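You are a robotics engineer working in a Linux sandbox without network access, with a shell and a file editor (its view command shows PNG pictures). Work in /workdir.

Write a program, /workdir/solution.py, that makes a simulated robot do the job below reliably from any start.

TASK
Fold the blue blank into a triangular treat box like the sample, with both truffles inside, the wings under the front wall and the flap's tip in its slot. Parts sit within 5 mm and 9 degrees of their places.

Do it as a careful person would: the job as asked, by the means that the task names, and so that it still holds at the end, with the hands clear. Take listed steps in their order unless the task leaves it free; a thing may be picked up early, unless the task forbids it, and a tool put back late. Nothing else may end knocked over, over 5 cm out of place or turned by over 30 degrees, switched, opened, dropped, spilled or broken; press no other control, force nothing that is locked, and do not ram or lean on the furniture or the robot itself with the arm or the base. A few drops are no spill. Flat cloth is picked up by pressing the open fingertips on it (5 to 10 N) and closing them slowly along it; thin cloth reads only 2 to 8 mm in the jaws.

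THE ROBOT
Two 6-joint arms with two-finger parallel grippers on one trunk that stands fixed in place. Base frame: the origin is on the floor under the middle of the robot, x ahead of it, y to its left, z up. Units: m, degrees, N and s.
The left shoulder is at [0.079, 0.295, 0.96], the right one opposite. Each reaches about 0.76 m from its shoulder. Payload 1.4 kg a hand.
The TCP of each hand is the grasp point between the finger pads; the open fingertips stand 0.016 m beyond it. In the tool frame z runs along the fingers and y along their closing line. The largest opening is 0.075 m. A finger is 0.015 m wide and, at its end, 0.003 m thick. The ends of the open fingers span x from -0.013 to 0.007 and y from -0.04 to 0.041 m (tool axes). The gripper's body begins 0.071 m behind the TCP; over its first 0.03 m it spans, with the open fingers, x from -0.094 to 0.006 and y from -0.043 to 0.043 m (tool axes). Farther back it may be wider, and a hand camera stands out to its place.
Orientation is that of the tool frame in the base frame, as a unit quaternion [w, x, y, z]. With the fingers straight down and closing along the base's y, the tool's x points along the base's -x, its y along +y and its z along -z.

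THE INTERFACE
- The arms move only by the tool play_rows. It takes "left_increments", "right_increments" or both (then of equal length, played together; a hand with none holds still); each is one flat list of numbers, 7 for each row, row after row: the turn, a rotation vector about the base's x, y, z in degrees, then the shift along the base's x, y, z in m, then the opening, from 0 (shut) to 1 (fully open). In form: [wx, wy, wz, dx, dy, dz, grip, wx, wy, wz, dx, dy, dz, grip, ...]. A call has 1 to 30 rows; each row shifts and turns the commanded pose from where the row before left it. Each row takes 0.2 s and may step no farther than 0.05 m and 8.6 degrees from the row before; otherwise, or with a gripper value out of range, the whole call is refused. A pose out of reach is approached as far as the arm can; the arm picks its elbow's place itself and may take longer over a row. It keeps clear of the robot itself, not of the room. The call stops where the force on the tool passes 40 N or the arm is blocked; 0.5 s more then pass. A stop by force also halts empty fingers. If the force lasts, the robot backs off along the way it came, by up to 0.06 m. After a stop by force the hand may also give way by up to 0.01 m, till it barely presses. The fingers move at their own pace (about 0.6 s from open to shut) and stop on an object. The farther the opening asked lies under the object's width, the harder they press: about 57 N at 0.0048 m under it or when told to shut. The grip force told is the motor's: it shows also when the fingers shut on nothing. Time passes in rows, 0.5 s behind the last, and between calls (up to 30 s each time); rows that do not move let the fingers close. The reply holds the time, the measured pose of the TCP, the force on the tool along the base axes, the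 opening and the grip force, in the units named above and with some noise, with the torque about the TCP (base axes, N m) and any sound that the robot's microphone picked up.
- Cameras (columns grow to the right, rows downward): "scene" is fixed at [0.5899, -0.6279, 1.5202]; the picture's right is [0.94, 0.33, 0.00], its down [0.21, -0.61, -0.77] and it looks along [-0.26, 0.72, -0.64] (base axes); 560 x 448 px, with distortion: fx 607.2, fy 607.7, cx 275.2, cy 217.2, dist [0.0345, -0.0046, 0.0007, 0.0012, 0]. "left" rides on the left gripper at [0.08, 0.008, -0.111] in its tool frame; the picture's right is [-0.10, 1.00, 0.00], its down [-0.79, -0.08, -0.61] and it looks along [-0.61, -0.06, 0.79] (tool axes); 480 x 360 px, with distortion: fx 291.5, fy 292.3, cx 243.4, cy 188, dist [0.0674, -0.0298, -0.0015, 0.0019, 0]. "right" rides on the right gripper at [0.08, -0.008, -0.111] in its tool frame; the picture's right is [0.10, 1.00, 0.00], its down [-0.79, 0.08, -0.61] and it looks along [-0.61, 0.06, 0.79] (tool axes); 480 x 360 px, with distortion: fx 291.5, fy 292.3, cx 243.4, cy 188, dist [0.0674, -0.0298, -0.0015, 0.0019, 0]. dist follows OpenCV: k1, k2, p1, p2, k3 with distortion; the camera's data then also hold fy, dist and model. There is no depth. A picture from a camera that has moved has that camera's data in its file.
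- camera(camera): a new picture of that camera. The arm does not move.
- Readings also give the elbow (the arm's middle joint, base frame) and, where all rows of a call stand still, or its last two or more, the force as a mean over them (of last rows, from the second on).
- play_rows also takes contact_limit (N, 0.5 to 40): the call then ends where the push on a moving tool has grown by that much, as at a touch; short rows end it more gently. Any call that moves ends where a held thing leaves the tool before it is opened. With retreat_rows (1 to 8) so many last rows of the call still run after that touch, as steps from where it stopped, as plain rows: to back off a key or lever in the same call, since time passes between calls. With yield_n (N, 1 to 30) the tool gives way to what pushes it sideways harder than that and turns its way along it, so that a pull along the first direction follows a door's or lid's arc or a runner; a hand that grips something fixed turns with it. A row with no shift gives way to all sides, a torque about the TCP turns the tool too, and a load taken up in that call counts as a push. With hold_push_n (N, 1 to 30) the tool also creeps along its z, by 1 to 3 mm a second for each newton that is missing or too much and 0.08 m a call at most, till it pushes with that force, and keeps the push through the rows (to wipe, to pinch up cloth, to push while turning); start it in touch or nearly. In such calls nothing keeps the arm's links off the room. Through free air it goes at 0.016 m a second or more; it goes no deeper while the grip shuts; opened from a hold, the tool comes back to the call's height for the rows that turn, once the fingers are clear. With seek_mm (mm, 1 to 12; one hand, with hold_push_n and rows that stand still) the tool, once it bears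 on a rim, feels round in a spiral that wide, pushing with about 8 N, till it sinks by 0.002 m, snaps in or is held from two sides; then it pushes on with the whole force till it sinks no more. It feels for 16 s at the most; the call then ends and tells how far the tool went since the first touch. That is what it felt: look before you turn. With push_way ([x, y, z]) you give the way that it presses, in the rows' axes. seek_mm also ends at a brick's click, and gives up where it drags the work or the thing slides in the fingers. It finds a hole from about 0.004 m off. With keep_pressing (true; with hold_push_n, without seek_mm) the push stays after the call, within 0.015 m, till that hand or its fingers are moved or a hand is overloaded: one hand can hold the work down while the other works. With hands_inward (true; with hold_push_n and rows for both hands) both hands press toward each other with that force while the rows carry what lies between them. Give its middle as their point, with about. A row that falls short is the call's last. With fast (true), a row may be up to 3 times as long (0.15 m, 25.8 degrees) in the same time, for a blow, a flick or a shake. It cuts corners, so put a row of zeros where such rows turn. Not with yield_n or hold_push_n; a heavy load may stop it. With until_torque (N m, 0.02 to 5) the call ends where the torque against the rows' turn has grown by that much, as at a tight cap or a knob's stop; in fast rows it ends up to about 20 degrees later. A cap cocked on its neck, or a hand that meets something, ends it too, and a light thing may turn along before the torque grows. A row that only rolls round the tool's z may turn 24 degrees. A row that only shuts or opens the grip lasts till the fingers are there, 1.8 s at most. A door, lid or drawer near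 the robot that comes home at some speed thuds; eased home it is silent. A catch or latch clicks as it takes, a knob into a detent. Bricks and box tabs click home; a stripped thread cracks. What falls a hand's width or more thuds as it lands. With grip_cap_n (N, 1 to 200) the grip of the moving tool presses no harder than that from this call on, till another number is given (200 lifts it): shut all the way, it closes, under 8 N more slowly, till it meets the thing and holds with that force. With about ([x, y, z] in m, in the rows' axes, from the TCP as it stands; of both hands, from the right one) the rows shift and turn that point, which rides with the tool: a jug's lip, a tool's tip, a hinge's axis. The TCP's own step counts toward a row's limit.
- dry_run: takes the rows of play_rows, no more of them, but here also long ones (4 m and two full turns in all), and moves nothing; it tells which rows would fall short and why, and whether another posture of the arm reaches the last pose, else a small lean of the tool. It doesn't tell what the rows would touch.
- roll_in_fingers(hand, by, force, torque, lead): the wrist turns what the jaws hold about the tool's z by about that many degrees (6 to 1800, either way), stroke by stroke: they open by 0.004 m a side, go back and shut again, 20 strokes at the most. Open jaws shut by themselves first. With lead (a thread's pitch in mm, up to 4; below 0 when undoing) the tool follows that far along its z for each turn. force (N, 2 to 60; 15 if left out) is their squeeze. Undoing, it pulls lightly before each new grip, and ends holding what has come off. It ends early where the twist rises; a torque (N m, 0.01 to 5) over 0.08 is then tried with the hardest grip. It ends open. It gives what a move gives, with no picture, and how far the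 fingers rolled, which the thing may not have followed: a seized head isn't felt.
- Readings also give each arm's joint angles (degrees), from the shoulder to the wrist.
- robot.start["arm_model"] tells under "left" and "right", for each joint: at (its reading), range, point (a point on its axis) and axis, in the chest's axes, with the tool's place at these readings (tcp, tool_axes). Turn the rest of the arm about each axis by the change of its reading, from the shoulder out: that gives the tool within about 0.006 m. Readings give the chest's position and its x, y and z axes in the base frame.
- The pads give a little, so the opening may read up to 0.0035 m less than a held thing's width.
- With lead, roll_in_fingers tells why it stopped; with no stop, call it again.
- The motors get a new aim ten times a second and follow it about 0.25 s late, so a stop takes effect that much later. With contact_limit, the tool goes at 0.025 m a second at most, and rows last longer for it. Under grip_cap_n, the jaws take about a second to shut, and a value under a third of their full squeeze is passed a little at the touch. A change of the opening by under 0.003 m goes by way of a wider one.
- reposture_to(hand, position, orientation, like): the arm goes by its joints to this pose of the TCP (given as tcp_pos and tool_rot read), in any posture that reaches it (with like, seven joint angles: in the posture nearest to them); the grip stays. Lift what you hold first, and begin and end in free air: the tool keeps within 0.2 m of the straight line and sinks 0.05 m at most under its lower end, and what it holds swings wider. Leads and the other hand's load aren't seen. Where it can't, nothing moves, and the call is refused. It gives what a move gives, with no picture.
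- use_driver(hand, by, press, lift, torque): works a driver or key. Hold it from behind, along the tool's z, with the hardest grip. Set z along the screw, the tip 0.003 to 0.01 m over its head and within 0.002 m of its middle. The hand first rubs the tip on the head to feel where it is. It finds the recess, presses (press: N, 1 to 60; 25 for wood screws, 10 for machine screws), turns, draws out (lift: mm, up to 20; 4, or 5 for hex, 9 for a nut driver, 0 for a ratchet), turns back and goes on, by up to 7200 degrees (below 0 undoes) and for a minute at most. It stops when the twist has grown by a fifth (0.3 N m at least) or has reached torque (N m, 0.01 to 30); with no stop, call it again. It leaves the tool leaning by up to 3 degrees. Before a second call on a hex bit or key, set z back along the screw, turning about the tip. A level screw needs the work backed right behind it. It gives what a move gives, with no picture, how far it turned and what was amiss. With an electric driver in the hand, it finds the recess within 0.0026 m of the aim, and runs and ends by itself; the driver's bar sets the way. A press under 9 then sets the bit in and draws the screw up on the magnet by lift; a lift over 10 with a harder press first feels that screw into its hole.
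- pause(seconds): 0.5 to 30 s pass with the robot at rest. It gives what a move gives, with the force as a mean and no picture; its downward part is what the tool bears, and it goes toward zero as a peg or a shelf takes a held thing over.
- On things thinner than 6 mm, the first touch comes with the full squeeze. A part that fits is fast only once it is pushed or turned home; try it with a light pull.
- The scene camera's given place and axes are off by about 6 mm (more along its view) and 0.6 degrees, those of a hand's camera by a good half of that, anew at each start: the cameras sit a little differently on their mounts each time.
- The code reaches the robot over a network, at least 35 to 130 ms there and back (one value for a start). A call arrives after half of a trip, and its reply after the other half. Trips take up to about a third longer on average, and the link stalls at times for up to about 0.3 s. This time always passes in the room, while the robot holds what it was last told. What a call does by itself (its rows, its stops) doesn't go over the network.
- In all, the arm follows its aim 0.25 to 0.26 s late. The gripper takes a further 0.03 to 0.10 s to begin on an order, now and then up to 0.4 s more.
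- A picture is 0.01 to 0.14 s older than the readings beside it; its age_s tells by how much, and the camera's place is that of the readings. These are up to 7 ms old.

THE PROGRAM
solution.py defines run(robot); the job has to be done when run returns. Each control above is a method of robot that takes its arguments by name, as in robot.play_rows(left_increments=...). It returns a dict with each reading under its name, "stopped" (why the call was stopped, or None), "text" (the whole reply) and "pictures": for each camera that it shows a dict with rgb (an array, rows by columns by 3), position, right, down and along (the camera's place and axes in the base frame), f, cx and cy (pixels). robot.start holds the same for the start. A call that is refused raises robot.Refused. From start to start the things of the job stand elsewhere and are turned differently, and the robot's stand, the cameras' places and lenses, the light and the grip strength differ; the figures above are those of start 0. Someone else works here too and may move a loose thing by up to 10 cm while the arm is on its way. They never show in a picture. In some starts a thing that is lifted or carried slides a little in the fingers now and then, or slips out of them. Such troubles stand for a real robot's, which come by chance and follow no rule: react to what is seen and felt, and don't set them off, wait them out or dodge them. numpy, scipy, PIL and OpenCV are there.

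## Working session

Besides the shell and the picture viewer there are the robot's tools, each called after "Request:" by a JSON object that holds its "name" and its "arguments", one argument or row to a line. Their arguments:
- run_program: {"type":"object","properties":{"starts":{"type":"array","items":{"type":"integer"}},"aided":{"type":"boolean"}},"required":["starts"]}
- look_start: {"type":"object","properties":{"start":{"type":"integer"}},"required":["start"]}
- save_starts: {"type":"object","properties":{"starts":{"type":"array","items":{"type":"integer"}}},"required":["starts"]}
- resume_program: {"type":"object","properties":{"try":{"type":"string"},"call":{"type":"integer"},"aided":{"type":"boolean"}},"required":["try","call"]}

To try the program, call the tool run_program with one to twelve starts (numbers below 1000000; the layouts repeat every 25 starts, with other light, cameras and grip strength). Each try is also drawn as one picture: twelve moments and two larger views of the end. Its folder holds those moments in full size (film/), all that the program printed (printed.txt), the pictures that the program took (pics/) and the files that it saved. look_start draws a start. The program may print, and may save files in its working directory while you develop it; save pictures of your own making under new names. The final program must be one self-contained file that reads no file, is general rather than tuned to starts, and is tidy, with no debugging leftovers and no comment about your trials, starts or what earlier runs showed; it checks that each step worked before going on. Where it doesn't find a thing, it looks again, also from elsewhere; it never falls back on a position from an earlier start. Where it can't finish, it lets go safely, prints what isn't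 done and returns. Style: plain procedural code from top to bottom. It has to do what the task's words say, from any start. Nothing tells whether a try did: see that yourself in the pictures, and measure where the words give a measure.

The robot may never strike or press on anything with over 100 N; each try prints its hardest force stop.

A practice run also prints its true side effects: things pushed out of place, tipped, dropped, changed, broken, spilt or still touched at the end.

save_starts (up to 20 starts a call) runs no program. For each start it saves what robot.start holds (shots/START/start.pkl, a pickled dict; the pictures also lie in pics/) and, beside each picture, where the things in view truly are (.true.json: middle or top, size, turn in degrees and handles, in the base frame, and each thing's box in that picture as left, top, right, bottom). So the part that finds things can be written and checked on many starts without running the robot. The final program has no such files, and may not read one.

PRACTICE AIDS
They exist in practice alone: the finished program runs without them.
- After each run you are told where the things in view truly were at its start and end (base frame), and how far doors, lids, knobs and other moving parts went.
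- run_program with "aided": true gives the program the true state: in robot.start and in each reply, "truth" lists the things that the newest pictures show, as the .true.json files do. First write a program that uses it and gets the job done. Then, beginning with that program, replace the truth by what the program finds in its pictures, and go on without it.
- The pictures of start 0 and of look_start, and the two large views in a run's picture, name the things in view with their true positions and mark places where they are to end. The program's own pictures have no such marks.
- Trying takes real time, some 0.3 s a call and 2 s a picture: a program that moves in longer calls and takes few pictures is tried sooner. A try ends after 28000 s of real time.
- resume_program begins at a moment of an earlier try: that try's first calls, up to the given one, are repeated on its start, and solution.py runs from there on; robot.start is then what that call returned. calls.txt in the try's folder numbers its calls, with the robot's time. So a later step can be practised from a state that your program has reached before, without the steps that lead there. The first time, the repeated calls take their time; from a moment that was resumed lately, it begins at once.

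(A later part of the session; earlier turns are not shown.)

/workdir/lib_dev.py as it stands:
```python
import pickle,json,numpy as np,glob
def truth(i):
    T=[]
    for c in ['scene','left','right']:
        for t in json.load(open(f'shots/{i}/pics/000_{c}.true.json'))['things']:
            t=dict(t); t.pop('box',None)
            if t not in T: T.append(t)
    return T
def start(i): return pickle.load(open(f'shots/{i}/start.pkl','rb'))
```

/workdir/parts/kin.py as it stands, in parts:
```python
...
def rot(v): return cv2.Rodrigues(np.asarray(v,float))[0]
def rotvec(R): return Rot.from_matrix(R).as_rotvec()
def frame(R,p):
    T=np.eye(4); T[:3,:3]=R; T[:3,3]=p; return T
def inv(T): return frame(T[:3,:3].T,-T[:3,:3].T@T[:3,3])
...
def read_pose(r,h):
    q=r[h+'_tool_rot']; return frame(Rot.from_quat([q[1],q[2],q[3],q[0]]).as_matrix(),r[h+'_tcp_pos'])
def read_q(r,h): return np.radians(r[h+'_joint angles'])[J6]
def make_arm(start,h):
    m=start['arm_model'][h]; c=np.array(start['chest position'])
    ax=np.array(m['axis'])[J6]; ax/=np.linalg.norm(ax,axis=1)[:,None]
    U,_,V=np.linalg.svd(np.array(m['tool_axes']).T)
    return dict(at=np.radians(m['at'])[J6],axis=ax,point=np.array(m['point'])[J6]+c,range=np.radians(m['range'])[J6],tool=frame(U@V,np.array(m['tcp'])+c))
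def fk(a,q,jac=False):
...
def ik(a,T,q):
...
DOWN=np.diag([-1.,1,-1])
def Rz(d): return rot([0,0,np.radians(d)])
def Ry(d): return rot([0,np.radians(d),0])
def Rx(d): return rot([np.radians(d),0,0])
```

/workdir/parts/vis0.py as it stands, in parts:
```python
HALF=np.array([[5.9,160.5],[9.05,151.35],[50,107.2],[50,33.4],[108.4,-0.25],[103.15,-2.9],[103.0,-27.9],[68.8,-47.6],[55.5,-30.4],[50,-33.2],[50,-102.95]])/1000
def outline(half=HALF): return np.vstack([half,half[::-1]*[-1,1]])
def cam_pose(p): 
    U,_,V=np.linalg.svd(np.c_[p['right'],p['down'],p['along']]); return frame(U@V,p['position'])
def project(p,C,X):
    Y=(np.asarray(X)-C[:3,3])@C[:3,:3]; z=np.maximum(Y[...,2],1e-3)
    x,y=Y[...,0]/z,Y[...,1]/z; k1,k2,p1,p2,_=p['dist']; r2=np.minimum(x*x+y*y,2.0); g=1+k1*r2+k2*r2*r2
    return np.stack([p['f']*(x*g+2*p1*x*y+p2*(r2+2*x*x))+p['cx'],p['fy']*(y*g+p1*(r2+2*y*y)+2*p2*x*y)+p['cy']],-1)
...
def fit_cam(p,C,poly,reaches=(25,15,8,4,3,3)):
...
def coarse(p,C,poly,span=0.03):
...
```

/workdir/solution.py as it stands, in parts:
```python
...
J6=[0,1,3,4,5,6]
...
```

```bash
cd /workdir; cat > an4.py <<'E'
exec(open('parts/kin.py').read());exec(open('parts/vis0.py').read())
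import sys,glob
np.set_printoptions(precision=2)
def trueB(T):
    g=lambda n:[t for t in T if t['name']==n][0]
    b=np.array(g('blue box blank')['centre']); d=np.array(g('blue box blank tip')['centre'])-b
    return frame(Rz(np.degrees(np.arctan2(d[1],d[0]))-90),[b[0],b[1],0.75])
L=pickle.load(open(sorted(glob.glob('runs/*'))[-1]+'/log.pkl','rb')); s=L[0]['r']; B=trueB(s['truth'])
h='left';a=make_arm(s,h); M=inv(read_pose(s,h))@cam_pose(s['pictures'][h])
for e in L[1:]:
    if 'cmd' in e:
        last=e; r=e['r']; q=read_q(r,h); qc=ik(a,e['cmd'],q); qr=ik(a,read_pose(r,h),q); J=fk(a,qr,True)[1]
        print();print(e['tag'],np.degrees(qc-qr),*((J.T@np.r_[r[h+'_ft_force'],r[h+'_torque']],) if e['tag']=='fr' else ()),end=' ')
    else:
        p=e['r']['pictures'][h]; Cr=cam_pose(p)
        C=coarse(p,inv(B)@Cr,outline()); C=fit_cam(p,C,outline())[0]
        q=ik(a,Cr@inv(M),qr); print('| true-read',np.degrees(ik(a,B@C@inv(M),q)-q),np.linalg.norm((Cr@inv(M)-read_pose(r,h))[:3,3]*1000).round(1),end='')
E
python3 an4.py
```

```text
 [ 0.5   0.55  1.22 -1.49  0.64 -0.5 ] | true-read [-1.83  1.91 -2.42  2.37 -2.04  0.71] 1.0
fr [ 0.42  0.86  0.59 -0.65  0.74 -0.44] [-0.13 -0.57 -0.51 -0.14 -0.01  0.02] | true-read [-1.82  2.   -2.53  2.4  -2.02  0.7 ] 0.5
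fr [ 0.52  0.9   0.74 -0.43  0.99  0.  ] [ 0.16 -0.13  0.21  0.23 -0.16  0.06] 
fr [ 0.42  0.98  0.57 -0.08  0.82  0.23] [-0.17 -0.62 -0.34  0.03  0.03 -0.04] 
fr [0.44 0.88 0.92 0.17 0.87 0.41] [-0.15 -0.63 -0.59 -0.21  0.03 -0.03] | true-read [-1.8   1.88 -2.44  2.35 -1.89  0.66] 0.5
fr [0.27 1.12 0.51 0.56 0.59 0.67] [-0.57 -0.61 -0.23  0.05  0.2  -0.11] 
fr [0.48 1.08 0.57 0.72 0.89 0.98] [ 0.02 -0.92 -0.67 -0.2  -0.05 -0.08] 
fr [0.42 1.03 0.49 0.99 0.69 0.75] [-0.29 -0.73 -0.35 -0.03  0.12 -0.1 ] | true-read [-1.85  1.83 -2.42  2.33 -1.78  0.61] 0.4
fr [0.43 1.27 0.62 1.   0.78 1.01] [-0.42 -0.81 -0.33  0.04  0.13 -0.1 ] 
fr [0.2  0.99 0.11 0.78 0.53 0.77] [ 0.07 -0.24 -0.04  0.02 -0.04 -0.04] 
fr [ 0.12  0.69 -0.08  0.38  0.26  0.44] [ 0.01 -0.29  0.09  0.2  -0.02 -0.05] | true-read [-1.63  1.9  -2.35  2.28 -1.79  0.6 ] 0.6
fr [-0.14  0.37 -0.32  0.02 -0.16  0.09] [-0.19  0.43  0.7   0.36  0.1  -0.03] 
fr [-0.34  0.15 -0.74 -0.11 -0.33 -0.13] [ 0.38  0.51  1.23  0.77 -0.18  0.09] 
fr [-0.41 -0.12 -0.77 -0.46 -0.5  -0.34] [ 0.5   0.67  1.27  0.72 -0.19  0.07] | true-read [-1.5   1.99 -2.4   2.3  -1.7   0.72] 0.7
fr [-0.53 -0.43 -0.72 -0.88 -0.93 -0.66] [ 0.55  1.08  1.52  0.72 -0.21  0.12] 
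fr [-0.4  -0.7  -0.77 -1.19 -0.91 -0.7 ] [ 0.06  0.96  1.1   0.5  -0.01  0.1 ] 
fr [-0.39 -0.91 -0.7  -1.22 -1.   -0.82] [ 0.04  1.02  0.92  0.36 -0.02  0.11] | true-read [-1.38  1.96 -2.31  2.3  -1.58  0.87] 0.4
fr [-0.55 -1.17 -0.77 -1.17 -1.12 -0.99] [ 0.13  1.18  0.99  0.35 -0.05  0.09] 
fr [-0.71 -1.45 -0.55 -1.25 -1.22 -1.03] [ 0.32  0.81  0.44  0.04 -0.14  0.07] 
fr [-0.41 -1.45 -0.87 -0.92 -0.79 -0.62] [ 0.41  0.79  0.37  0.03 -0.19  0.13] | true-read [-1.38  2.19 -2.55  2.45 -1.75  0.82] 0.6
fr [-0.3  -1.52 -0.8  -0.98 -0.88 -0.88] [ 0.13  1.06  0.62  0.13 -0.05  0.11] 
fr [-0.36 -1.85 -0.5  -1.24 -0.97 -0.62] [ 0.41  0.73  0.22 -0.05 -0.16  0.13] 
fr [-0.39 -1.72 -0.66 -1.25 -0.81 -0.73] [-0.05  1.07  0.62  0.12  0.07  0.03] | true-read [-1.33  2.13 -2.43  2.36 -1.82  0.89] 0.5
fr [-0.1  -1.31 -0.39 -0.77 -0.4  -0.34] [-0.15  0.54  0.05 -0.16  0.06 -0.01] 
fr [ 0.05 -1.07 -0.09 -0.42 -0.15 -0.07] [-0.02  0.05 -0.76 -0.56  0.01  0.03] 
fr [ 0.27 -0.76  0.14 -0.06  0.12  0.17] [-0.06  0.29 -0.21 -0.27  0.04 -0.05] | true-read [-1.64  2.11 -2.51  2.37 -1.87  0.78] 0.8
fr [ 0.33 -0.52  0.48  0.24  0.22  0.39] [-0.44 -0.17 -0.7  -0.48  0.13 -0.07] 
fr [ 0.59 -0.23  0.82  0.31  0.67  0.73] [ 0.02 -0.36 -0.56 -0.34 -0.01 -0.05] 
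fr [ 0.3  -0.01  0.71  0.7   0.61  0.86] [-0.17 -0.56 -0.69 -0.34  0.08 -0.09] | true-read [-1.77  2.01 -2.48  2.33 -1.99  0.67] 0.9
fr [0.41 0.35 0.23 0.67 0.79 0.62] [-0.12 -0.28  0.05  0.07  0.02 -0.09] 
fr [0.25 0.57 0.18 0.75 0.51 0.45] [-0.19 -0.74 -0.74 -0.31  0.06 -0.11] 
fr [0.32 0.89 0.35 1.01 0.53 0.7 ] [-0.23 -0.29  0.04  0.08  0.08 -0.12] | true-read [-1.81  1.95 -2.48  2.34 -1.96  0.61] 0.6
fr [0.5  1.16 0.48 0.82 0.92 0.95] [-0.43 -0.99 -0.51 -0.05  0.13 -0.12] 
pitch-40 [ 0.44 -1.38  0.79 -1.24  0.59  0.52] | true-read [-2.    1.99 -2.14  2.12 -2.25  0.59] 0.9
pitch-30 [ 0.21  1.02 -0.67  0.78  0.16  0.56] | true-read [-1.91  1.94 -2.26  2.16 -2.15  0.51] 0.7
pitch-20 [ 0.07  1.19 -0.89  0.74 -0.05  0.41] | true-read [-1.79  2.   -2.4   2.21 -1.72  0.62] 0.6
pitch-12 [ 0.04  1.16 -0.84  0.72 -0.2   0.45] | true-read [-1.7   2.02 -2.65  2.44 -1.55  0.68] 0.4
pitch-6 [ 0.04  1.33 -1.18  0.98 -0.26  0.49] | true-read [-1.61  2.15 -2.95  2.62 -1.44  0.75] 0.4
pitch0 [-0.05  1.06 -0.63  0.55 -0.39  0.58] | true-read [-1.6   2.44 -3.48  2.74 -1.36  0.8 ] 0.7
pitch6 [-0.01  1.42 -0.98  0.73 -0.59  0.5 ] | true-read [-1.43  2.63 -3.99  2.95 -1.22  0.91] 0.3
pitch12 [-0.1   1.36 -1.01  0.9  -0.64  0.54] | true-read [-1.46  2.97 -4.76  3.35 -1.12  0.97] 0.1
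pitch20 [-0.15  0.4   0.62 -0.07 -0.83  0.44] | true-read [-1.37  4.1  -7.02  4.5  -0.98  1.16] 0.3
pitch12 [-0.08 -2.    1.53 -1.3  -0.62  0.49] | true-read [-1.41  3.23 -4.94  3.49 -1.08  1.01] 0.3
pitch6 [-0.07 -1.92  0.95 -0.88 -0.56  0.57] | true-read [-1.52  2.8  -4.06  3.09 -1.19  0.89] 0.3
pitch0 [-0.01 -2.01  1.25 -1.29 -0.48  0.5 ] | true-read [-1.53  2.63 -3.66  3.06 -1.33  0.8 ] 0.2
pitch-6 [ 0.04 -1.67  0.89 -0.87 -0.25  0.58] | true-read [-1.59  2.44 -3.2   2.88 -1.42  0.73] 0.4
pitch-12 [ 0.15 -1.81  1.03 -1.08 -0.16  0.51] | true-read [-1.57  2.29 -2.91  2.71 -1.56  0.68] 0.3
pitch-20 [ 0.12 -1.62  0.99 -1.3   0.02  0.58] | true-read [-1.69  2.08 -2.4   2.25 -1.68  0.74] 0.6
roll-30 [-0.07  1.17 -0.8   0.46 -1.11 -0.73] | true-read [-0.8   2.17 -3.1   3.06 -1.54  1.44] 0.5
roll-20 [ 0.31 -1.6   0.82 -1.13  1.    0.88] | true-read [-1.36  2.41 -3.14  3.09 -1.77  1.01] 0.4
roll-10 [ 0.24 -1.6   0.93 -1.13  0.62  0.88] | true-read [-1.56  2.26 -2.79  2.73 -1.88  0.84] 0.6
roll-5 [ 0.32 -1.71  0.91 -0.95  0.57  0.64] | true-read [-1.69  2.19 -2.67  2.59 -1.93  0.74] 0.5
roll0 [ 0.24 -1.72  0.74 -0.8   0.57  0.73] | true-read [-1.78  2.12 -2.56  2.48 -1.99  0.64] 0.7
roll5 [ 0.3  -1.41  0.47 -0.56  0.86  0.58] | true-read [-1.86  1.97 -2.31  2.19 -2.    0.51] 0.6
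roll10 [ 0.41 -0.79 -0.03 -0.12  0.99  0.62] | true-read [-1.91  1.83 -2.12  1.96 -1.97  0.44] 0.5
roll20 [ 0.28  0.96 -0.44  0.45  1.23  0.94] | true-read [-2.04  1.56 -1.96  1.6  -1.93  0.1 ] 0.5
roll30 [ 0.28  1.03 -0.58  0.53  1.29  0.78] | true-read [-2.15  1.2  -1.47  0.91 -1.77 -0.33] 0.5
roll10 [-0.35 -1.66  0.99 -1.23 -1.17 -0.74] | true-read [-1.59  1.91 -2.26  2.06 -1.79  0.54] 0.5
roll5 [-0.34 -1.64  0.83 -1.04 -0.88 -0.54] | true-read [-1.46  2.   -2.3   2.16 -1.71  0.71] 0.6
roll0 [-0.4  -1.76  0.99 -1.22 -1.04 -0.89] | true-read [-1.41  2.12 -2.53  2.38 -1.67  0.8 ] 0.5
roll-5 [-0.42 -1.58  0.77 -0.79 -1.17 -0.71] | true-read [-1.36  2.18 -2.71  2.64 -1.71  0.88] 0.5
roll-10 [-0.4  -1.05  0.37 -0.43 -1.24 -1.1 ] | true-read [-1.22  2.21 -2.74  2.67 -1.65  1.04] 0.3
```

```bash
cd /workdir
python3 -c "
from lib_dev import *
import cv2
o=[]
for i in [0,1,2,3]:
    s=start(i); row=[]
    for c,pts in(('left',[(163,155),(323,142)]),('right',[(172,155),(323,168)])):
        im=s['pictures'][c]['rgb'][...,::-1]
        for u,v in pts: row.append(cv2.resize(im[v-15:v+25,u-25:u+25],None,fx=6,fy=6,interpolation=cv2.INTER_NEAREST))
    o.append(np.hstack(row))
cv2.imwrite('a.png',np.vstack(o))
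"
```

```text
(no output)
```

View /workdir/a.png

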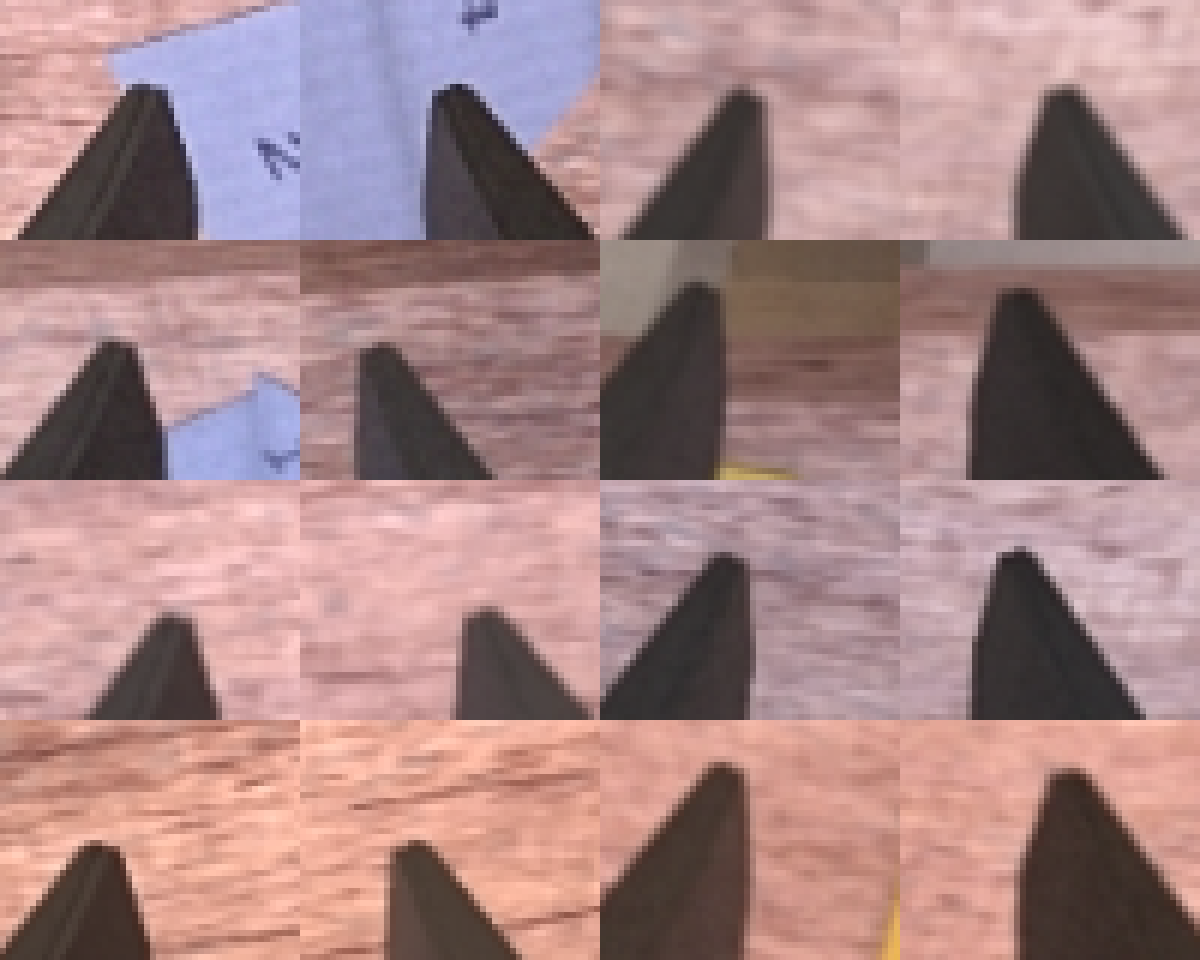

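```bash
cd /workdir; cat > parts/tips.py <<'E'
def rays(p,uv):
    K=np.array([[p['f'],0,p['cx']],[0,p['fy'],p['cy']],[0,0,1]])
    n=cv2.undistortPoints(np.asarray(uv,float).reshape(-1,1,2),K,np.array(p['dist']))[:,0]
    return np.c_[n,np.ones(len(n))]
def tip_pixel(p,guess):
    """The end of the dark finger that points up the picture near guess."""
    S=6; u0,v0=int(guess[0])-32,int(guess[1])-28
    g=p['rgb'][v0:v0+64,u0:u0+64].astype(np.float32).mean(2)
    lo=np.percentile(g[-10:],8); hi=np.median(g[:30])
    if hi-lo<50: return None
    m=(cv2.resize(g,None,fx=S,fy=S,interpolation=cv2.INTER_CUBIC)<(lo+hi)/2).astype(np.uint8)
    m=cv2.morphologyEx(m,cv2.MORPH_OPEN,np.ones((11,11),np.uint8))
    n,lab=cv2.connectedComponents(m); m=lab==np.bincount(lab[-1],minlength=2)[1:].argmax()+1
    w=m.sum(1); top=np.argmax(w>=3*S)
    if top<S or top>54*S or not 4*S<w[top+2*S]<10*S: return None
    u=np.nonzero(m[top+S:top+2*S])[1].mean()
    return np.array([u0+(u+.5)/S-.5,v0+top/S-.5])
E
cat > an5.py <<'E'
exec(open('parts/kin.py').read());exec(open('parts/vis0.py').read());exec(open('parts/tips.py').read())
from lib_dev import *
np.set_printoptions(precision=2)
for h in('left','right'):
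    A=[];Ms=[]
    for i in range(40):
        s=start(i);p=s['pictures'][h]; M=inv(read_pose(s,h))@cam_pose(p); Ms.append(np.r_[M[:3,3]*1000,M[:3,:3].ravel()*100,p['f'],p['cx'],p['cy']])
        g=project(p,M,[[0,-.039,.016],[0,.039,.016]]); t=[tip_pixel(p,x) for x in g]
        if t[0] is None or t[1] is None: continue
        d=rays(p,t)@M[:3,:3].T
        k=np.linalg.lstsq(np.c_[-d[0],d[1]],[0,0.078,0],rcond=None)[0]
        A.append(np.r_[(M[:3,3]+(d[0]*k[0]+d[1]*k[1])/2)*1000,(d[1]*k[1]-d[0]*k[0])*1000])
    A=np.array(A); print(h,len(A),A.mean(0),np.median(A,0),A.std(0)); print(np.mean(Ms,0),np.std(Ms,0))
E
python3 an5.py
```

```text
left 39 [ 6.25  0.08 14.54  0.02 78.    0.01] [ 5.78 -0.08 14.45  0.05 78.    0.03] [3.48 2.37 3.88 0.3  0.   0.17]
[  80.27    7.91 -110.78   -9.77  -78.71  -60.9    99.52   -7.72   -5.99    0.01  -61.19   79.09  291.5   243.4   188.  ] [0.59 0.6  0.14 0.14 0.06 0.08 0.01 0.12 0.11 0.09 0.08 0.06 0.   0.   0.  ]
right 38 [ 6.33 -0.31 13.41 -0.06 78.   -0.04] [ 6.11  0.02 13.2  -0.08 78.   -0.05] [2.93 2.28 3.2  0.25 0.   0.15]
[  80.5    -7.85 -111.92    9.72  -78.71  -60.91   99.53    7.69    5.95   -0.    -61.2    79.08  291.5   243.4   188.  ] [0.36 0.28 0.23 0.13 0.06 0.08 0.01 0.13 0.12 0.12 0.08 0.06 0.   0.   0.  ]
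```

```bash
cd /workdir; cat > parts/ctl.py <<'E'
HANDS=('left','right')
SLACK=np.radians([0.38,1.3,0.68,0.95,0.8,0.72]); SAG=np.radians([0,-0.3,0,-0.1,0,0])
STIFF=np.array([80,80,80,10,10,10.])
TIP=np.array([0.004,0,0.015])
S={}
def setup(robot):
    r=robot.start; S.update(arm={},calls=0,last=r)
    for h in HANDS:
        a=make_arm(r,h); a['q']=ik(a,read_pose(r,h),a['at']); a['cmd']=a['q'].copy(); a['off']=np.zeros(6); a['grip']=1.0
        a['way']=np.zeros(6); a['aim']=a['q'].copy(); a['push']=np.zeros(6)
        s=1 if h=='left' else -1
        U,_,V=np.linalg.svd(np.array([[-.0975*s,-.7871,-.609],[.9952,-.077*s,-.0597*s],[0,-.612,.7908]]))
        a['mount_read']=frame(U@V,[0.08,0.008*s,-0.111]); a['mount']=a['mount_read'].copy()
        S['arm'][h]=a
def call(name,**k):
    r=getattr(S['robot'],name)(**k); S['calls']+=1
    if 'truth' in r and r['truth']:
        for t in r['truth']: S.setdefault('truth',{})[t['name'].replace('blue box blank ','')]=t
    if 'left_tcp_pos' in r:
        S['last']=r
        for h in HANDS: S['arm'][h]['q']=ik(S['arm'][h],read_pose(r,h),read_q(r,h))
    if r.get('stopped'): print('STOP',S['calls'],r['stopped'])
    return r
def tip_pose(h):
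    a=S['arm'][h]; return fk(a,a['q']+a['off'])@frame(np.eye(3),TIP)
def solve(h,T,q=None):
    a=S['arm'][h]; return ik(a,T@frame(np.eye(3),-TIP),(a['aim'] if q is None else q)+a['off'])-a['off']
def reachable(h,q):
    a=S['arm'][h]; return bool((q>a['range'][:,0]+0.06).all() and (q<a['range'][:,1]-0.06).all() and q[2]>0.3)
def play(cmds,grips=None,still=2,**k):
    """cmds: hand -> joint commands, one for each row."""
    n=max(len(c) for c in cmds.values())+still; rows={}
    for h,c in cmds.items():
        a=S['arm'][h]; T=fk(a,a['cmd']); rows[h]=[]
        g=(grips or {}).get(h,a['grip']); g=list(np.atleast_1d(g))
        for i in range(n):
            a['cmd']=c[min(i,len(c)-1)]; N=fk(a,a['cmd']); a['grip']=float(g[min(i,len(g)-1)])
            rows[h].append([*np.degrees(rotvec(N[:3,:3]@T[:3,:3].T)),*(N-T)[:3,3],a['grip']]); T=N
    parts=-(-n//30); size=-(-n//parts)
    for i in range(0,n,size):
        r=call('play_rows',**{h+'_increments':[float(x) for x in np.ravel(v[i:i+size])] for h,v in rows.items()},**k)
    return r
def between(A,Bp,step,turn):
    w=rotvec(Bp[:3,:3]@A[:3,:3].T); d=(Bp-A)[:3,3]
    n=int(max(1,np.ceil(np.linalg.norm(d)/step),np.ceil(np.degrees(np.linalg.norm(w))/turn)))
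    return [frame(rot(w*t)@A[:3,:3],A[:3,3]+d*t) for t in np.arange(1,n+1)/n]
def plan(h,poses,step=0.02,turn=5,push=None):
    a=S['arm'][h]; T=fk(a,a['aim']+a['off'])@frame(np.eye(3),TIP); Q=[a['aim']]
    for P in poses:
        for X in between(T,P,step,turn): Q.append(solve(h,X,Q[-1]))
        T=P
    bad=[q for q in Q[1:] if not reachable(h,q)]
    if bad: raise RuntimeError('out of reach %s %s'%(h,np.degrees(bad[-1]).round()))
    out=[]; now=a['q']
    for i,q in enumerate(Q[1:]):
        d=q-now; a['way']=np.clip(a['way']+d/np.radians(0.12),-1,1); now=q
        if push is not None: a['push']=fk(a,q,True)[1][:3].T@np.asarray(push,float)/STIFF
        out.append(q+SAG+SLACK*a['way']+a['push'])
    a['aim']=Q[-1]
    return out
def settle(h,tol=0.0008,tries=4):
    a=S['arm'][h]
    for _ in range(tries):
        err=np.linalg.norm((fk(a,a['aim'])@frame(np.eye(3),TIP)-fk(a,a['q'])@frame(np.eye(3),TIP))[:3,3])
        if err<tol: break
        e=a['aim']-a['q']; lag=a['cmd']-a['q']-SAG; s=np.sign(e)
        arm=np.linalg.norm(fk(a,a['q'],True)[1][:3],axis=0); go=np.abs(e)*arm>tol/3
        a['way']=np.where(go,s,0)
        play({h:[np.where(go,a['aim']+s*np.maximum(SLACK*0.9,s*lag),a['q']+lag*0.5)+SAG]},still=2)
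    return np.linalg.norm((fk(a,a['aim'])@frame(np.eye(3),TIP)-fk(a,a['q'])@frame(np.eye(3),TIP))[:3,3])
def move(h,*poses,step=0.02,turn=5,grip=None,push=(0,0,0),still=2,exact=False):
    play({h:plan(h,poses,step,turn,push)},None if grip is None else {h:grip},still)
    if exact: return settle(h)
def grip(h,g,still=3,**k): play({h:[S['arm'][h]['cmd']]},{h:g},still,**k)
def picture(c): return call('camera',camera=c)['pictures'][c]
def tool(yaw,tilt,roll=0,lean=0): return Rz(yaw)@Rx(lean)@Ry(-tilt)@DOWN@Rz(roll)
def at(uvz,R): return frame(R,(S['B']@np.r_[np.array(uvz)/1000,1])[:3])
def where(h): return (inv(S['B'])@tip_pose(h))[:3,3]*1000
def heading(h,p): a=S['arm'][h]['point'][0]; return np.degrees(np.arctan2(p[1]-a[1],p[0]-a[0]))
def calibrate(h,p):
    a=S['arm'][h]; M=a['mount_read']; ends=np.array([[.006,-.0393,.015],[.006,.0393,.015]])
    t=[tip_pixel(p,x) for x in project(p,M,ends)]
    if t[0] is None or t[1] is None: return False
    d=rays(p,t)@M[:3,:3].T; k=np.linalg.lstsq(np.c_[-d[0],d[1]],ends[1]-ends[0],rcond=None)[0]
    a['mount']=frame(M[:3,:3],ends.mean(0)-(d[0]*k[0]+d[1]*k[1])/2); return True
def look(h,p=None,first=False,poly=None):
    a=S['arm'][h]; p=p or picture(h); q=ik(a,cam_pose(p)@inv(a['mount_read']),a['q']); a['q']=q
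    C=inv(S['B'])@fk(a,q+a['off'])@a['mount']
    if first: C=coarse(p,C,outline())
    f=fit_cam(p,C,outline(),(25,15,8,4,3,3) if first else (12,8,4,3,3))
    if f is None: print('no fit'); return p
    old=where(h); aim=fk(a,a['aim']+a['off'])
    a['off']=ik(a,S['B']@f[0]@inv(a['mount']),q+a['off'])-q
    print(h,'look',S['calls'],f[2].sum(),f[1].std().round(2),'tip',where(h).round(1),'jump',(where(h)-old).round(1))
    return p
def angles():
    return {k:S['truth'][k]['now'] for k in('left end','left wing','right end','right wing','front','back','flap','tip') if k in S['truth']}
def true_B():
    T=S['truth']; b=np.array(T['blue box blank']['centre']); y=T['blue box blank']['yaw']
    return frame(Rz(y),[b[0],b[1],0.75])
def report(tag='',c='scene'):
    if c: picture(c)
    b=S['truth']['blue box blank']; print(tag,S['calls'],b['centre'],b['yaw'],b['tilt'],' '.join('%s=%.0f'%(k.replace('left ','L').replace('right ','R'),v) for k,v in angles().items()))
def checkpoint(name):
    print('CHECKPOINT',name,S['calls']); pickle.dump({k:v for k,v in S.items() if k!='robot'},open('ck_%s.pkl'%name,'wb'))
def begin(robot,resume=None):
    if resume: S.update(pickle.load(open(resume,'rb')))
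    else:
        setup(robot); S['truth']={t['name'].replace('blue box blank ',''):t for t in robot.start.get('truth',[])}
    S['robot']=robot
E
cat > mk.sh <<'E'
#!/bin/bash
cd /workdir; cat parts/kin.py parts/vis0.py parts/tips.py parts/ctl.py $1 > solution.py; python3 -m py_compile solution.py
E
chmod +x mk.sh; cat > e1.py <<'E'
def run(robot):
    begin(robot); S['B']=true_B()
    for h in HANDS:
        hd=heading(h,S['B'][:3,3]); home=tip_pose(h)
        R=tool(hd,30 if h=='left' else 40)
        move(h,at([0,0,70],R),grip=1); p=picture(h); print(calibrate(h,p),S['arm'][h]['mount'][:3,3]); look(h,p,True)
        print(move(h,at([0,0,40],R),grip=0,exact=True)); look(h)
        if h=='left': move(h,at([-60,120,120],R))
        else: move(h,at([0,-200,120],R))
    checkpoint('cal')
    h='left'; hd=heading(h,S['B'][:3,3])
    for tilt,roll,lean in[(0,0,0),(20,0,0),(40,0,0),(-15,0,0),(20,0,30),(20,0,-30),(50,90,0),(50,-90,0)]:
        R=tool(hd,tilt,roll,lean)
        move(h,at([0,0,40],R)); look(h)
        print(tilt,roll,lean,'err',move(h,at([0,0,8],R),exact=True)); look(h)
        for f in (0,3,8):
            move(h,at([0,0,-2],R),step=0.003,push=(0,0,-f)); print('   f',f,S['last'][h+'_ft_force'],end=' '); look(h)
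        move(h,at([0,0,40],R))
    report()
    move('left',at([0,60,60],tool(0,0)),grip=0)
    move('right',at([0,-60,100],tool(75,45)),grip=1); picture('right')
    move('left',at([0,60,60],tool(-80,0)),grip=1); picture('right')
E
./mk.sh e1.py
```

```text
(no output)
```

Request:
{"name": "run_program", "arguments": {
  "starts": [17],
  "aided": true
}}

```text
start 17: the program crashed; ended at 40 s after 32 calls; force stops 0; side effects: wedge is still touched; picture: runs/006_start17/film.png
truly, at the start (base frame, m): blue box blank middle [0.421, 0.11, 0.751], turned 6.0 degrees; gold truffle middle [0.416, -0.143, 0.764], turned -86.0 degrees; gold truffle middle [0.423, -0.214, 0.764], turned -85.0 degrees; blue box blank left end middle [0.352, 0.104, 0.751], turned to 0.0 degrees (shut 90.0, open 0.0); blue box blank left wing middle [0.342, 0.076, 0.751], turned to 0.0 degrees (shut 90.0, open 0.0); blue box blank back middle [0.414, 0.181, 0.751], turned to 0.0 degrees (shut 120.0, open 0.0); blue box blank front middle [0.428, 0.042, 0.751], turned to 0.0 degrees (shut 120.0, open 0.0); blue box blank flap middle [0.408, 0.234, 0.751], turned to 0.0 degrees (shut 120.0, open 0.0); blue box blank right end middle [0.49, 0.118, 0.751], turned to 0.0 degrees (shut 90.0, open 0.0); blue box blank tip middle [0.405, 0.265, 0.751], turned to 0.0 degrees (shut 90.0, open 0.0); blue box blank right wing middle [0.506, 0.093, 0.751], turned to 0.0 degrees (shut 90.0, open 0.0); ruler middle [0.42, -0.58, 0.751], turned -10.0 degrees; finished sample box middle [0.474, 0.365, 0.782], turned -92.0 degrees; truffle dish middle [0.42, -0.185, 0.754], turned -85.0 degrees; base of the mint box middle [0.673, 0.093, 0.774], turned to -0.0 degrees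 (shut 0.0, open 19.0); right side of the mint box middle [0.677, 0.058, 0.766], turned to 0.0 degrees (shut 0.0, open 19.0)
truly, at the end (base frame, m): blue box blank middle [0.421, 0.11, 0.751], turned 6.0 degrees; gold truffle middle [0.416, -0.143, 0.764], turned -86.0 degrees; gold truffle middle [0.423, -0.214, 0.764], turned -85.0 degrees; blue box blank right end middle [0.49, 0.118, 0.751], turned to 0.1 degrees (shut 90.0, open 0.0); blue box blank front middle [0.428, 0.042, 0.751], turned to 0.1 degrees (shut 120.0, open 0.0); blue box blank left end middle [0.352, 0.104, 0.751], turned to 0.1 degrees (shut 90.0, open 0.0); blue box blank back middle [0.414, 0.181, 0.751], turned to 0.0 degrees (shut 120.0, open 0.0); blue box blank right wing middle [0.506, 0.093, 0.751], turned to 0.0 degrees (shut 90.0, open 0.0); blue box blank left wing middle [0.342, 0.076, 0.751], turned to 0.0 degrees (shut 90.0, open 0.0); blue box blank flap middle [0.408, 0.234, 0.751], turned to -0.0 degrees (shut 120.0, open 0.0); blue box blank tip middle [0.405, 0.265, 0.751], turned to -0.0 degrees (shut 90.0, open 0.0); truffle dish middle [0.42, -0.185, 0.754], turned -85.0 degrees; base of the mint box middle [0.673, 0.093, 0.774], turned to -0.0 degrees (shut 0.0, open 19.0); right side of the mint box middle [0.677, 0.058, 0.766], turned to 0.0 degrees (shut 0.0, open 19.0); finished sample box middle [0.474, 0.365, 0.782], turned -92.0 degrees; front of the mint box middle [0.696, 0.071, 0.78], turned to -0.0 degrees (shut 0.0, open 19.0)
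truly, parts that move: blue box blank left end turns from 90 (shut) to 0 (open) degrees: 0 at the start, 0 to 0.1 on the way, 0.1 at the end; blue box blank left wing turns from 90 (shut) to 0 (open) degrees: 0 at the start, 0 to 0 on the way, 0 at the end; blue box blank back turns from 120 (shut) to 0 (open) degrees: 0 at the start, 0 to 0 on the way, 0 at the end; blue box blank front turns from 120 (shut) to 0 (open) degrees: 0 at the start, 0 to 0.1 on the way, 0.1 at the end; blue box blank flap turns from 120 (shut) to 0 (open) degrees: 0 at the start, 0 to 0 on the way, -0 at the end; blue box blank right end turns from 90 (shut) to 0 (open) degrees: 0 at the start, 0 to 0.1 on the way, 0.1 at the end; blue box blank tip turns from 90 (shut) to 0 (open) degrees: 0 at the start, 0 to 0 on the way, -0 at the end; blue box blank right wing turns from 90 (shut) to 0 (open) degrees: 0 at the start, 0 to 0 on the way, 0 at the end
True [ 0.0777  0.0098 -0.1086]
left look 2 154 0.18 tip [-0.9  0.7 69.3] jump [-0.7  0.6 -1.4]
0.0016968467884022587
left look 8 152 0.17 tip [ 0.2  0.2 39.1] jump [ 0.3  1.6 -1. ]
False [ 0.08  -0.008 -0.111]
right look 12 162 0.23 tip [ 0.3 -7.7 63.7] jump [ 1.6 -6.8 -7.5]
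0.0007665310897108228
right look 16 168 0.23 tip [ 0.2 -0.9 41.3] jump [ 1.1 -0.8  0.1]
CHECKPOINT cal 17
left look 19 120 0.17 tip [ 0.3 -0.5 40.6] jump [ 1.9 -1.2  0.7]
0 0 0 err 0.0013664032016606278
left look 25 102 0.16 tip [-1.   0.5  6.2] jump [-0.4  1.3 -0.8]
   f 0 [0.3, 0.7, 2.6] left look 27 98 0.16 tip [ 1.8 -1.5  1.7] jump [ 0.4 -0.2  1.2]
   f 3 [3.0, -1.5, 7.3] left look 29 96 0.15 tip [ 2.1 -1.7  1.4] jump [-0.1 -0.2  0.5]
   f 8 [-0.4, 0.6, 11.3] left look 31 103 0.16 tip [ 2.1 -1.7  1.4] jump [ 0.1 -0.6  0.5]
Traceback (most recent call last):
  File "solution.py", line 248, in run
    move(h,at([0,0,40],R))
    ~~~~^^^^^^^^^^^^^^^^^^
  File "solution.py", line 192, in move
    play({h:plan(h,poses,step,turn,push)},None if grip is None else {h:grip},still)
    ~~~~^^^^^^^^^^^^^^^^^^^^^^^^^^^^^^^^^^^^^^^^^^^^^^^^^^^^^^^^^^^^^^^^^^^^^^^^^^^
  File "solution.py", line 161, in play
    r=call('play_rows',**{h+'_increments':[float(x) for x in np.ravel(v[i:i+size])] for h,v in rows.items()},**k)
  File "solution.py", line 136, in call
    r=getattr(S['robot'],name)(**k); S['calls']+=1
Refused: row 1 steps farther than a row can; nothing moved
```

```bash
cd /workdir; python3 - <<'E'
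s=open('parts/ctl.py').read()
old=s[s.index("    n=max(len(c) for c in cmds.values())+still; rows={}"):s.index("    parts=-(-n//30)")]
new='''    rows={h:[] for h in cmds}
    for i in range(max(len(c) for c in cmds.values())+still):
        new={}
        for h,c in cmds.items():
            a=S['arm'][h]; T=fk(a,a['cmd']); a['cmd']=c[min(i,len(c)-1)]; N=fk(a,a['cmd'])
            g=np.atleast_1d((grips or {}).get(h,a['grip'])); a['grip']=float(g[min(i,len(g)-1)])
            new[h]=np.r_[np.degrees(rotvec(N[:3,:3]@T[:3,:3].T)),(N-T)[:3,3]]
        m=int(max(max(np.linalg.norm(v[:3])/8.4,np.linalg.norm(v[3:])/0.048) for v in new.values()))+1
        for h,v in new.items(): rows[h]+=[[*v/m,S['arm'][h]['grip']]]*m
    n=len(rows[h])
'''
open('parts/ctl.py','w').write(s.replace(old,new))
E
cat > show.py <<'E'
import sys,glob,cv2,numpy as np
# show.py run_prefix cols scale idx...   (idx = index into pics after the start ones; negative ok)
run=sorted(glob.glob('runs/'+(sys.argv[1] if sys.argv[1]!='-' else '')+'*'))[-1]
f=[x for x in sorted(glob.glob(run+'/pics/*.png'),key=lambda x:int(x.split('/')[-1].split('_')[0])) if '/000_' not in x]
if len(sys.argv)==2: print(run,' '.join('%d:%s'%(i,x.split('/')[-1][:-4]) for i,x in enumerate(f))); sys.exit()
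cols=int(sys.argv[2]); sc=float(sys.argv[3]); idx=[]
for a in sys.argv[4:]:
    if ':' in a: idx+=list(range(len(f)))[slice(*[int(x) if x else None for x in a.split(':')])]
    else: idx.append(int(a))
W,H=int(480*sc),int(360*sc); ims=[]
for i in idx:
    im=cv2.resize(cv2.imread(f[i]),(W,H),interpolation=cv2.INTER_CUBIC if sc>1 else cv2.INTER_AREA)
    cv2.putText(im,'%d %s'%(i,f[i].split('/')[-1][:-4]),(3,14),0,0.5,(0,255,255),1); ims.append(im)
while len(ims)%cols: ims.append(ims[0]*0)
cv2.imwrite('a.png',np.vstack([np.hstack(ims[i:i+cols]) for i in range(0,len(ims),cols)]))
E
python3 show.py - 2 1 2 -1; ./mk.sh e1.py
```

```text
(no output)
```

View /workdir/a.png

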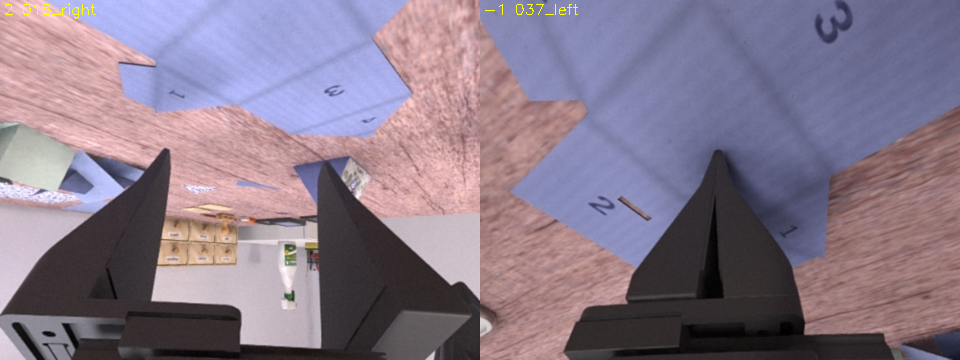

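```bash
cd /workdir; sed -i "s/p=picture(h); print(calibrate(h,p),S/p=picture(h); print(calibrate(h,robot.start['pictures'][h]),S['arm'][h]['mount'][:3,3],calibrate(h,p),S/" e1.py; sed -i "s/print('   f',f,S/print('   f',f,S/" e1.py; ./mk.sh e1.py
```

```text
(no output)
```

Request:
{"name": "run_program", "arguments": {
  "starts": [17],
  "aided": true
}}

```text
start 17: the program crashed; ended at 72 s after 63 calls; force stops 0; side effects: none; picture: runs/007_start17/film.png
truly, at the start (base frame, m): blue box blank middle [0.421, 0.11, 0.751], turned 6.0 degrees; gold truffle middle [0.416, -0.143, 0.764], turned -86.0 degrees; gold truffle middle [0.423, -0.214, 0.764], turned -85.0 degrees; blue box blank left end middle [0.352, 0.104, 0.751], turned to 0.0 degrees (shut 90.0, open 0.0); blue box blank left wing middle [0.342, 0.076, 0.751], turned to 0.0 degrees (shut 90.0, open 0.0); blue box blank back middle [0.414, 0.181, 0.751], turned to 0.0 degrees (shut 120.0, open 0.0); blue box blank front middle [0.428, 0.042, 0.751], turned to 0.0 degrees (shut 120.0, open 0.0); blue box blank flap middle [0.408, 0.234, 0.751], turned to 0.0 degrees (shut 120.0, open 0.0); blue box blank right end middle [0.49, 0.118, 0.751], turned to 0.0 degrees (shut 90.0, open 0.0); blue box blank tip middle [0.405, 0.265, 0.751], turned to 0.0 degrees (shut 90.0, open 0.0); blue box blank right wing middle [0.506, 0.093, 0.751], turned to 0.0 degrees (shut 90.0, open 0.0); ruler middle [0.42, -0.58, 0.751], turned -10.0 degrees; finished sample box middle [0.474, 0.365, 0.782], turned -92.0 degrees; truffle dish middle [0.42, -0.185, 0.754], turned -85.0 degrees; base of the mint box middle [0.673, 0.093, 0.774], turned to -0.0 degrees (shut 0.0, open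 19.0); right side of the mint box middle [0.677, 0.058, 0.766], turned to 0.0 degrees (shut 0.0, open 19.0)
truly, at the end (base frame, m): blue box blank middle [0.422, 0.11, 0.751], turned 6.0 degrees; gold truffle middle [0.416, -0.143, 0.764], turned -86.0 degrees; gold truffle middle [0.423, -0.214, 0.764], turned -85.0 degrees; blue box blank left end middle [0.353, 0.103, 0.751], turned to 0.1 degrees (shut 90.0, open 0.0); blue box blank back middle [0.414, 0.181, 0.751], turned to 0.0 degrees (shut 120.0, open 0.0); blue box blank front middle [0.429, 0.041, 0.751], turned to 0.1 degrees (shut 120.0, open 0.0); blue box blank right end middle [0.491, 0.117, 0.751], turned to 0.1 degrees (shut 90.0, open 0.0); blue box blank left wing middle [0.343, 0.075, 0.751], turned to 0.0 degrees (shut 90.0, open 0.0); blue box blank right wing middle [0.506, 0.092, 0.751], turned to 0.0 degrees (shut 90.0, open 0.0); blue box blank flap middle [0.409, 0.233, 0.751], turned to -0.0 degrees (shut 120.0, open 0.0); blue box blank tip middle [0.406, 0.265, 0.751], turned to -0.0 degrees (shut 90.0, open 0.0); truffle dish middle [0.42, -0.185, 0.754], turned -85.0 degrees; finished sample box middle [0.474, 0.365, 0.782], turned -92.0 degrees; base of the mint box middle [0.673, 0.093, 0.774], turned to -0.0 degrees (shut 0.0, open 19.0); right side of the mint box middle [0.677, 0.058, 0.766], turned to 0.0 degrees (shut 0.0, open 19.0); front of the mint box middle [0.696, 0.071, 0.78], turned to -0.0 degrees (shut 0.0, open 19.0)
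truly, parts that move: blue box blank left end turns from 90 (shut) to 0 (open) degrees: 0 at the start, 0 to 0.1 on the way, 0.1 at the end; blue box blank left wing turns from 90 (shut) to 0 (open) degrees: 0 at the start, 0 to 0 on the way, 0 at the end; blue box blank back turns from 120 (shut) to 0 (open) degrees: 0 at the start, 0 to 0 on the way, 0 at the end; blue box blank front turns from 120 (shut) to 0 (open) degrees: 0 at the start, 0 to 0.1 on the way, 0.1 at the end; blue box blank flap turns from 120 (shut) to 0 (open) degrees: 0 at the start, 0 to 0 on the way, -0 at the end; blue box blank right end turns from 90 (shut) to 0 (open) degrees: 0 at the start, 0 to 0.1 on the way, 0.1 at the end; blue box blank tip turns from 90 (shut) to 0 (open) degrees: 0 at the start, 0 to 0 on the way, -0 at the end; blue box blank right wing turns from 90 (shut) to 0 (open) degrees: 0 at the start, 0 to 0 on the way, 0 at the end
776  0.0098 -0.1086] True [ 0.0777  0.0098 -0.1086]
left look 2 154 0.18 tip [-0.9  0.7 69.3] jump [-0.7  0.6 -1.4]
0.0016968467884022587
left look 8 152 0.17 tip [ 0.2  0.2 39.1] jump [ 0.3  1.6 -1. ]
True [ 0.0803 -0.009  -0.108 ] False [ 0.0803 -0.009  -0.108 ]
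right look 12 162 0.22 tip [-1.5 -8.2 66.2] jump [-0.2 -7.3 -5. ]
0.0006459155376187352
right look 18 169 0.22 tip [-0.7 -0.8 39.3] jump [ 0.3 -1.  -1.5]
CHECKPOINT cal 19
left look 21 122 0.18 tip [-0.5 -0.1 41.1] jump [ 2.1 -0.9  0.8]
0 0 0 err 0.0011414173942538043
left look 27 103 0.15 tip [-0.5 -0.1  7.5] jump [-0.   0.5 -0. ]
   f 0 [0.3, -0.2, 2.5] left look 29 96 0.15 tip [ 2.1 -1.9  1.6] jump [-0.3  0.3  0.4]
   f 3 [0.6, -0.2, 5.7] left look 31 104 0.14 tip [ 2.1 -1.9  1.4] jump [-0.1 -1.2  0.1]
   f 8 [-3.0, 0.2, 9.1] left look 33 98 0.15 tip [ 2.1 -1.9  1.4] jump [-0.5 -0.5  0.6]
left look 36 146 0.19 tip [-1.   0.3 37.3] jump [-1.7  0.1 -2.1]
20 0 0 err 0.0007757456574031947
left look 41 121 0.23 tip [ 1.4 -0.2  8.8] jump [0.8 0.2 0.6]
   f 0 [0.5, 0.5, 5.7] left look 43 115 0.21 tip [ 1.6 -0.3  2.3] jump [1.2 1.  0.8]
   f 3 [-0.3, 0.5, 9.2] left look 45 114 0.18 tip [ 1.5 -0.3  2.1] jump [0.5 0.2 0.4]
   f 8 [-0.9, 1.0, 12.9] left look 47 114 0.18 tip [ 1.5 -0.3  2. ] jump [ 0.7 -0.3  0.6]
left look 50 154 0.2 tip [-2.   0.8 36.4] jump [-1.1  0.5 -3. ]
40 0 0 err 0.001346974999037408
left look 56 115 0.18 tip [-0.1 -1.1  7.9] jump [ 0.4 -0.   0.2]
   f 0 [0.0, -0.1, 5.0] left look 58 111 0.22 tip [ 1.1 -1.9  3.2] jump [-1.9 -0.2  1.3]
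   f 3 [-4.7, 2.6, 9.4] left look 60 111 0.21 tip [ 1.2 -2.   3. ] jump [-0.3 -1.1  0.8]
   f 8 [-5.6, 1.8, 13.8] left look 62 110 0.2 tip [ 1.1 -1.9  2.9] jump [ 0.6 -0.7  1.2]
Traceback (most recent call last):
  File "solution.py", line 247, in run
    move(h,at([0,0,40],R)); look(h)
    ~~~~^^^^^^^^^^^^^^^^^^
  File "solution.py", line 195, in move
    play({h:plan(h,poses,step,turn,push)},None if grip is None else {h:grip},still)
            ~~~~^^^^^^^^^^^^^^^^^^^^^^^^
  File "solution.py", line 176, in plan
    if bad: raise RuntimeError('out of reach %s %s'%(h,np.degrees(bad[-1]).round()))
            ^^^^^^^^^^^^^^^^^^^^^^^^^^^^^^^^^^^^^^^^^^^^^^^^^^^^^^^^^^^^^^^^^^^^^^^^
RuntimeError: out of reach left [28. 71. 38. 86. 91.  0.]
```

```bash
cd /workdir; cat > e2.py <<'E'
def run(robot):
    begin(robot,'/workdir/runs/007_start17/ck_cal.pkl')
    h='right'; R=tool(heading(h,S['B'][:3,3])+10,35)
    move(h,at([25,-15,30],R)); look(h); move(h,at([25,-15,6],R),exact=True); move(h,at([25,-15,-1],R),step=0.003,push=(0,0,-5)); look(h)
    h='left'; R=tool(6,25)
    move(h,at([-112,-15,30],R)); look(h); move(h,at([-110,-15,6],R),exact=True); look(h)
    move(h,at([-110,-15,0],R),step=0.003,push=(0,0,-0.5)); look(h)
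    checkpoint('held')
    for u in (-106,-103,-100,-97):
        move(h,at([u,-15,0],R),step=0.002,push=(0,0,-0.5)); look(h); report(S['last'][h+'_ft_force'],None)
    for a in (10,20,35,50):
        move(h,at([-50-48*np.cos(np.radians(a)),-15,48*np.sin(np.radians(a))],R),step=0.002); report(where(h).round(1),h)
    report()
E
./mk.sh e2.py
```

```text
(no output)
```

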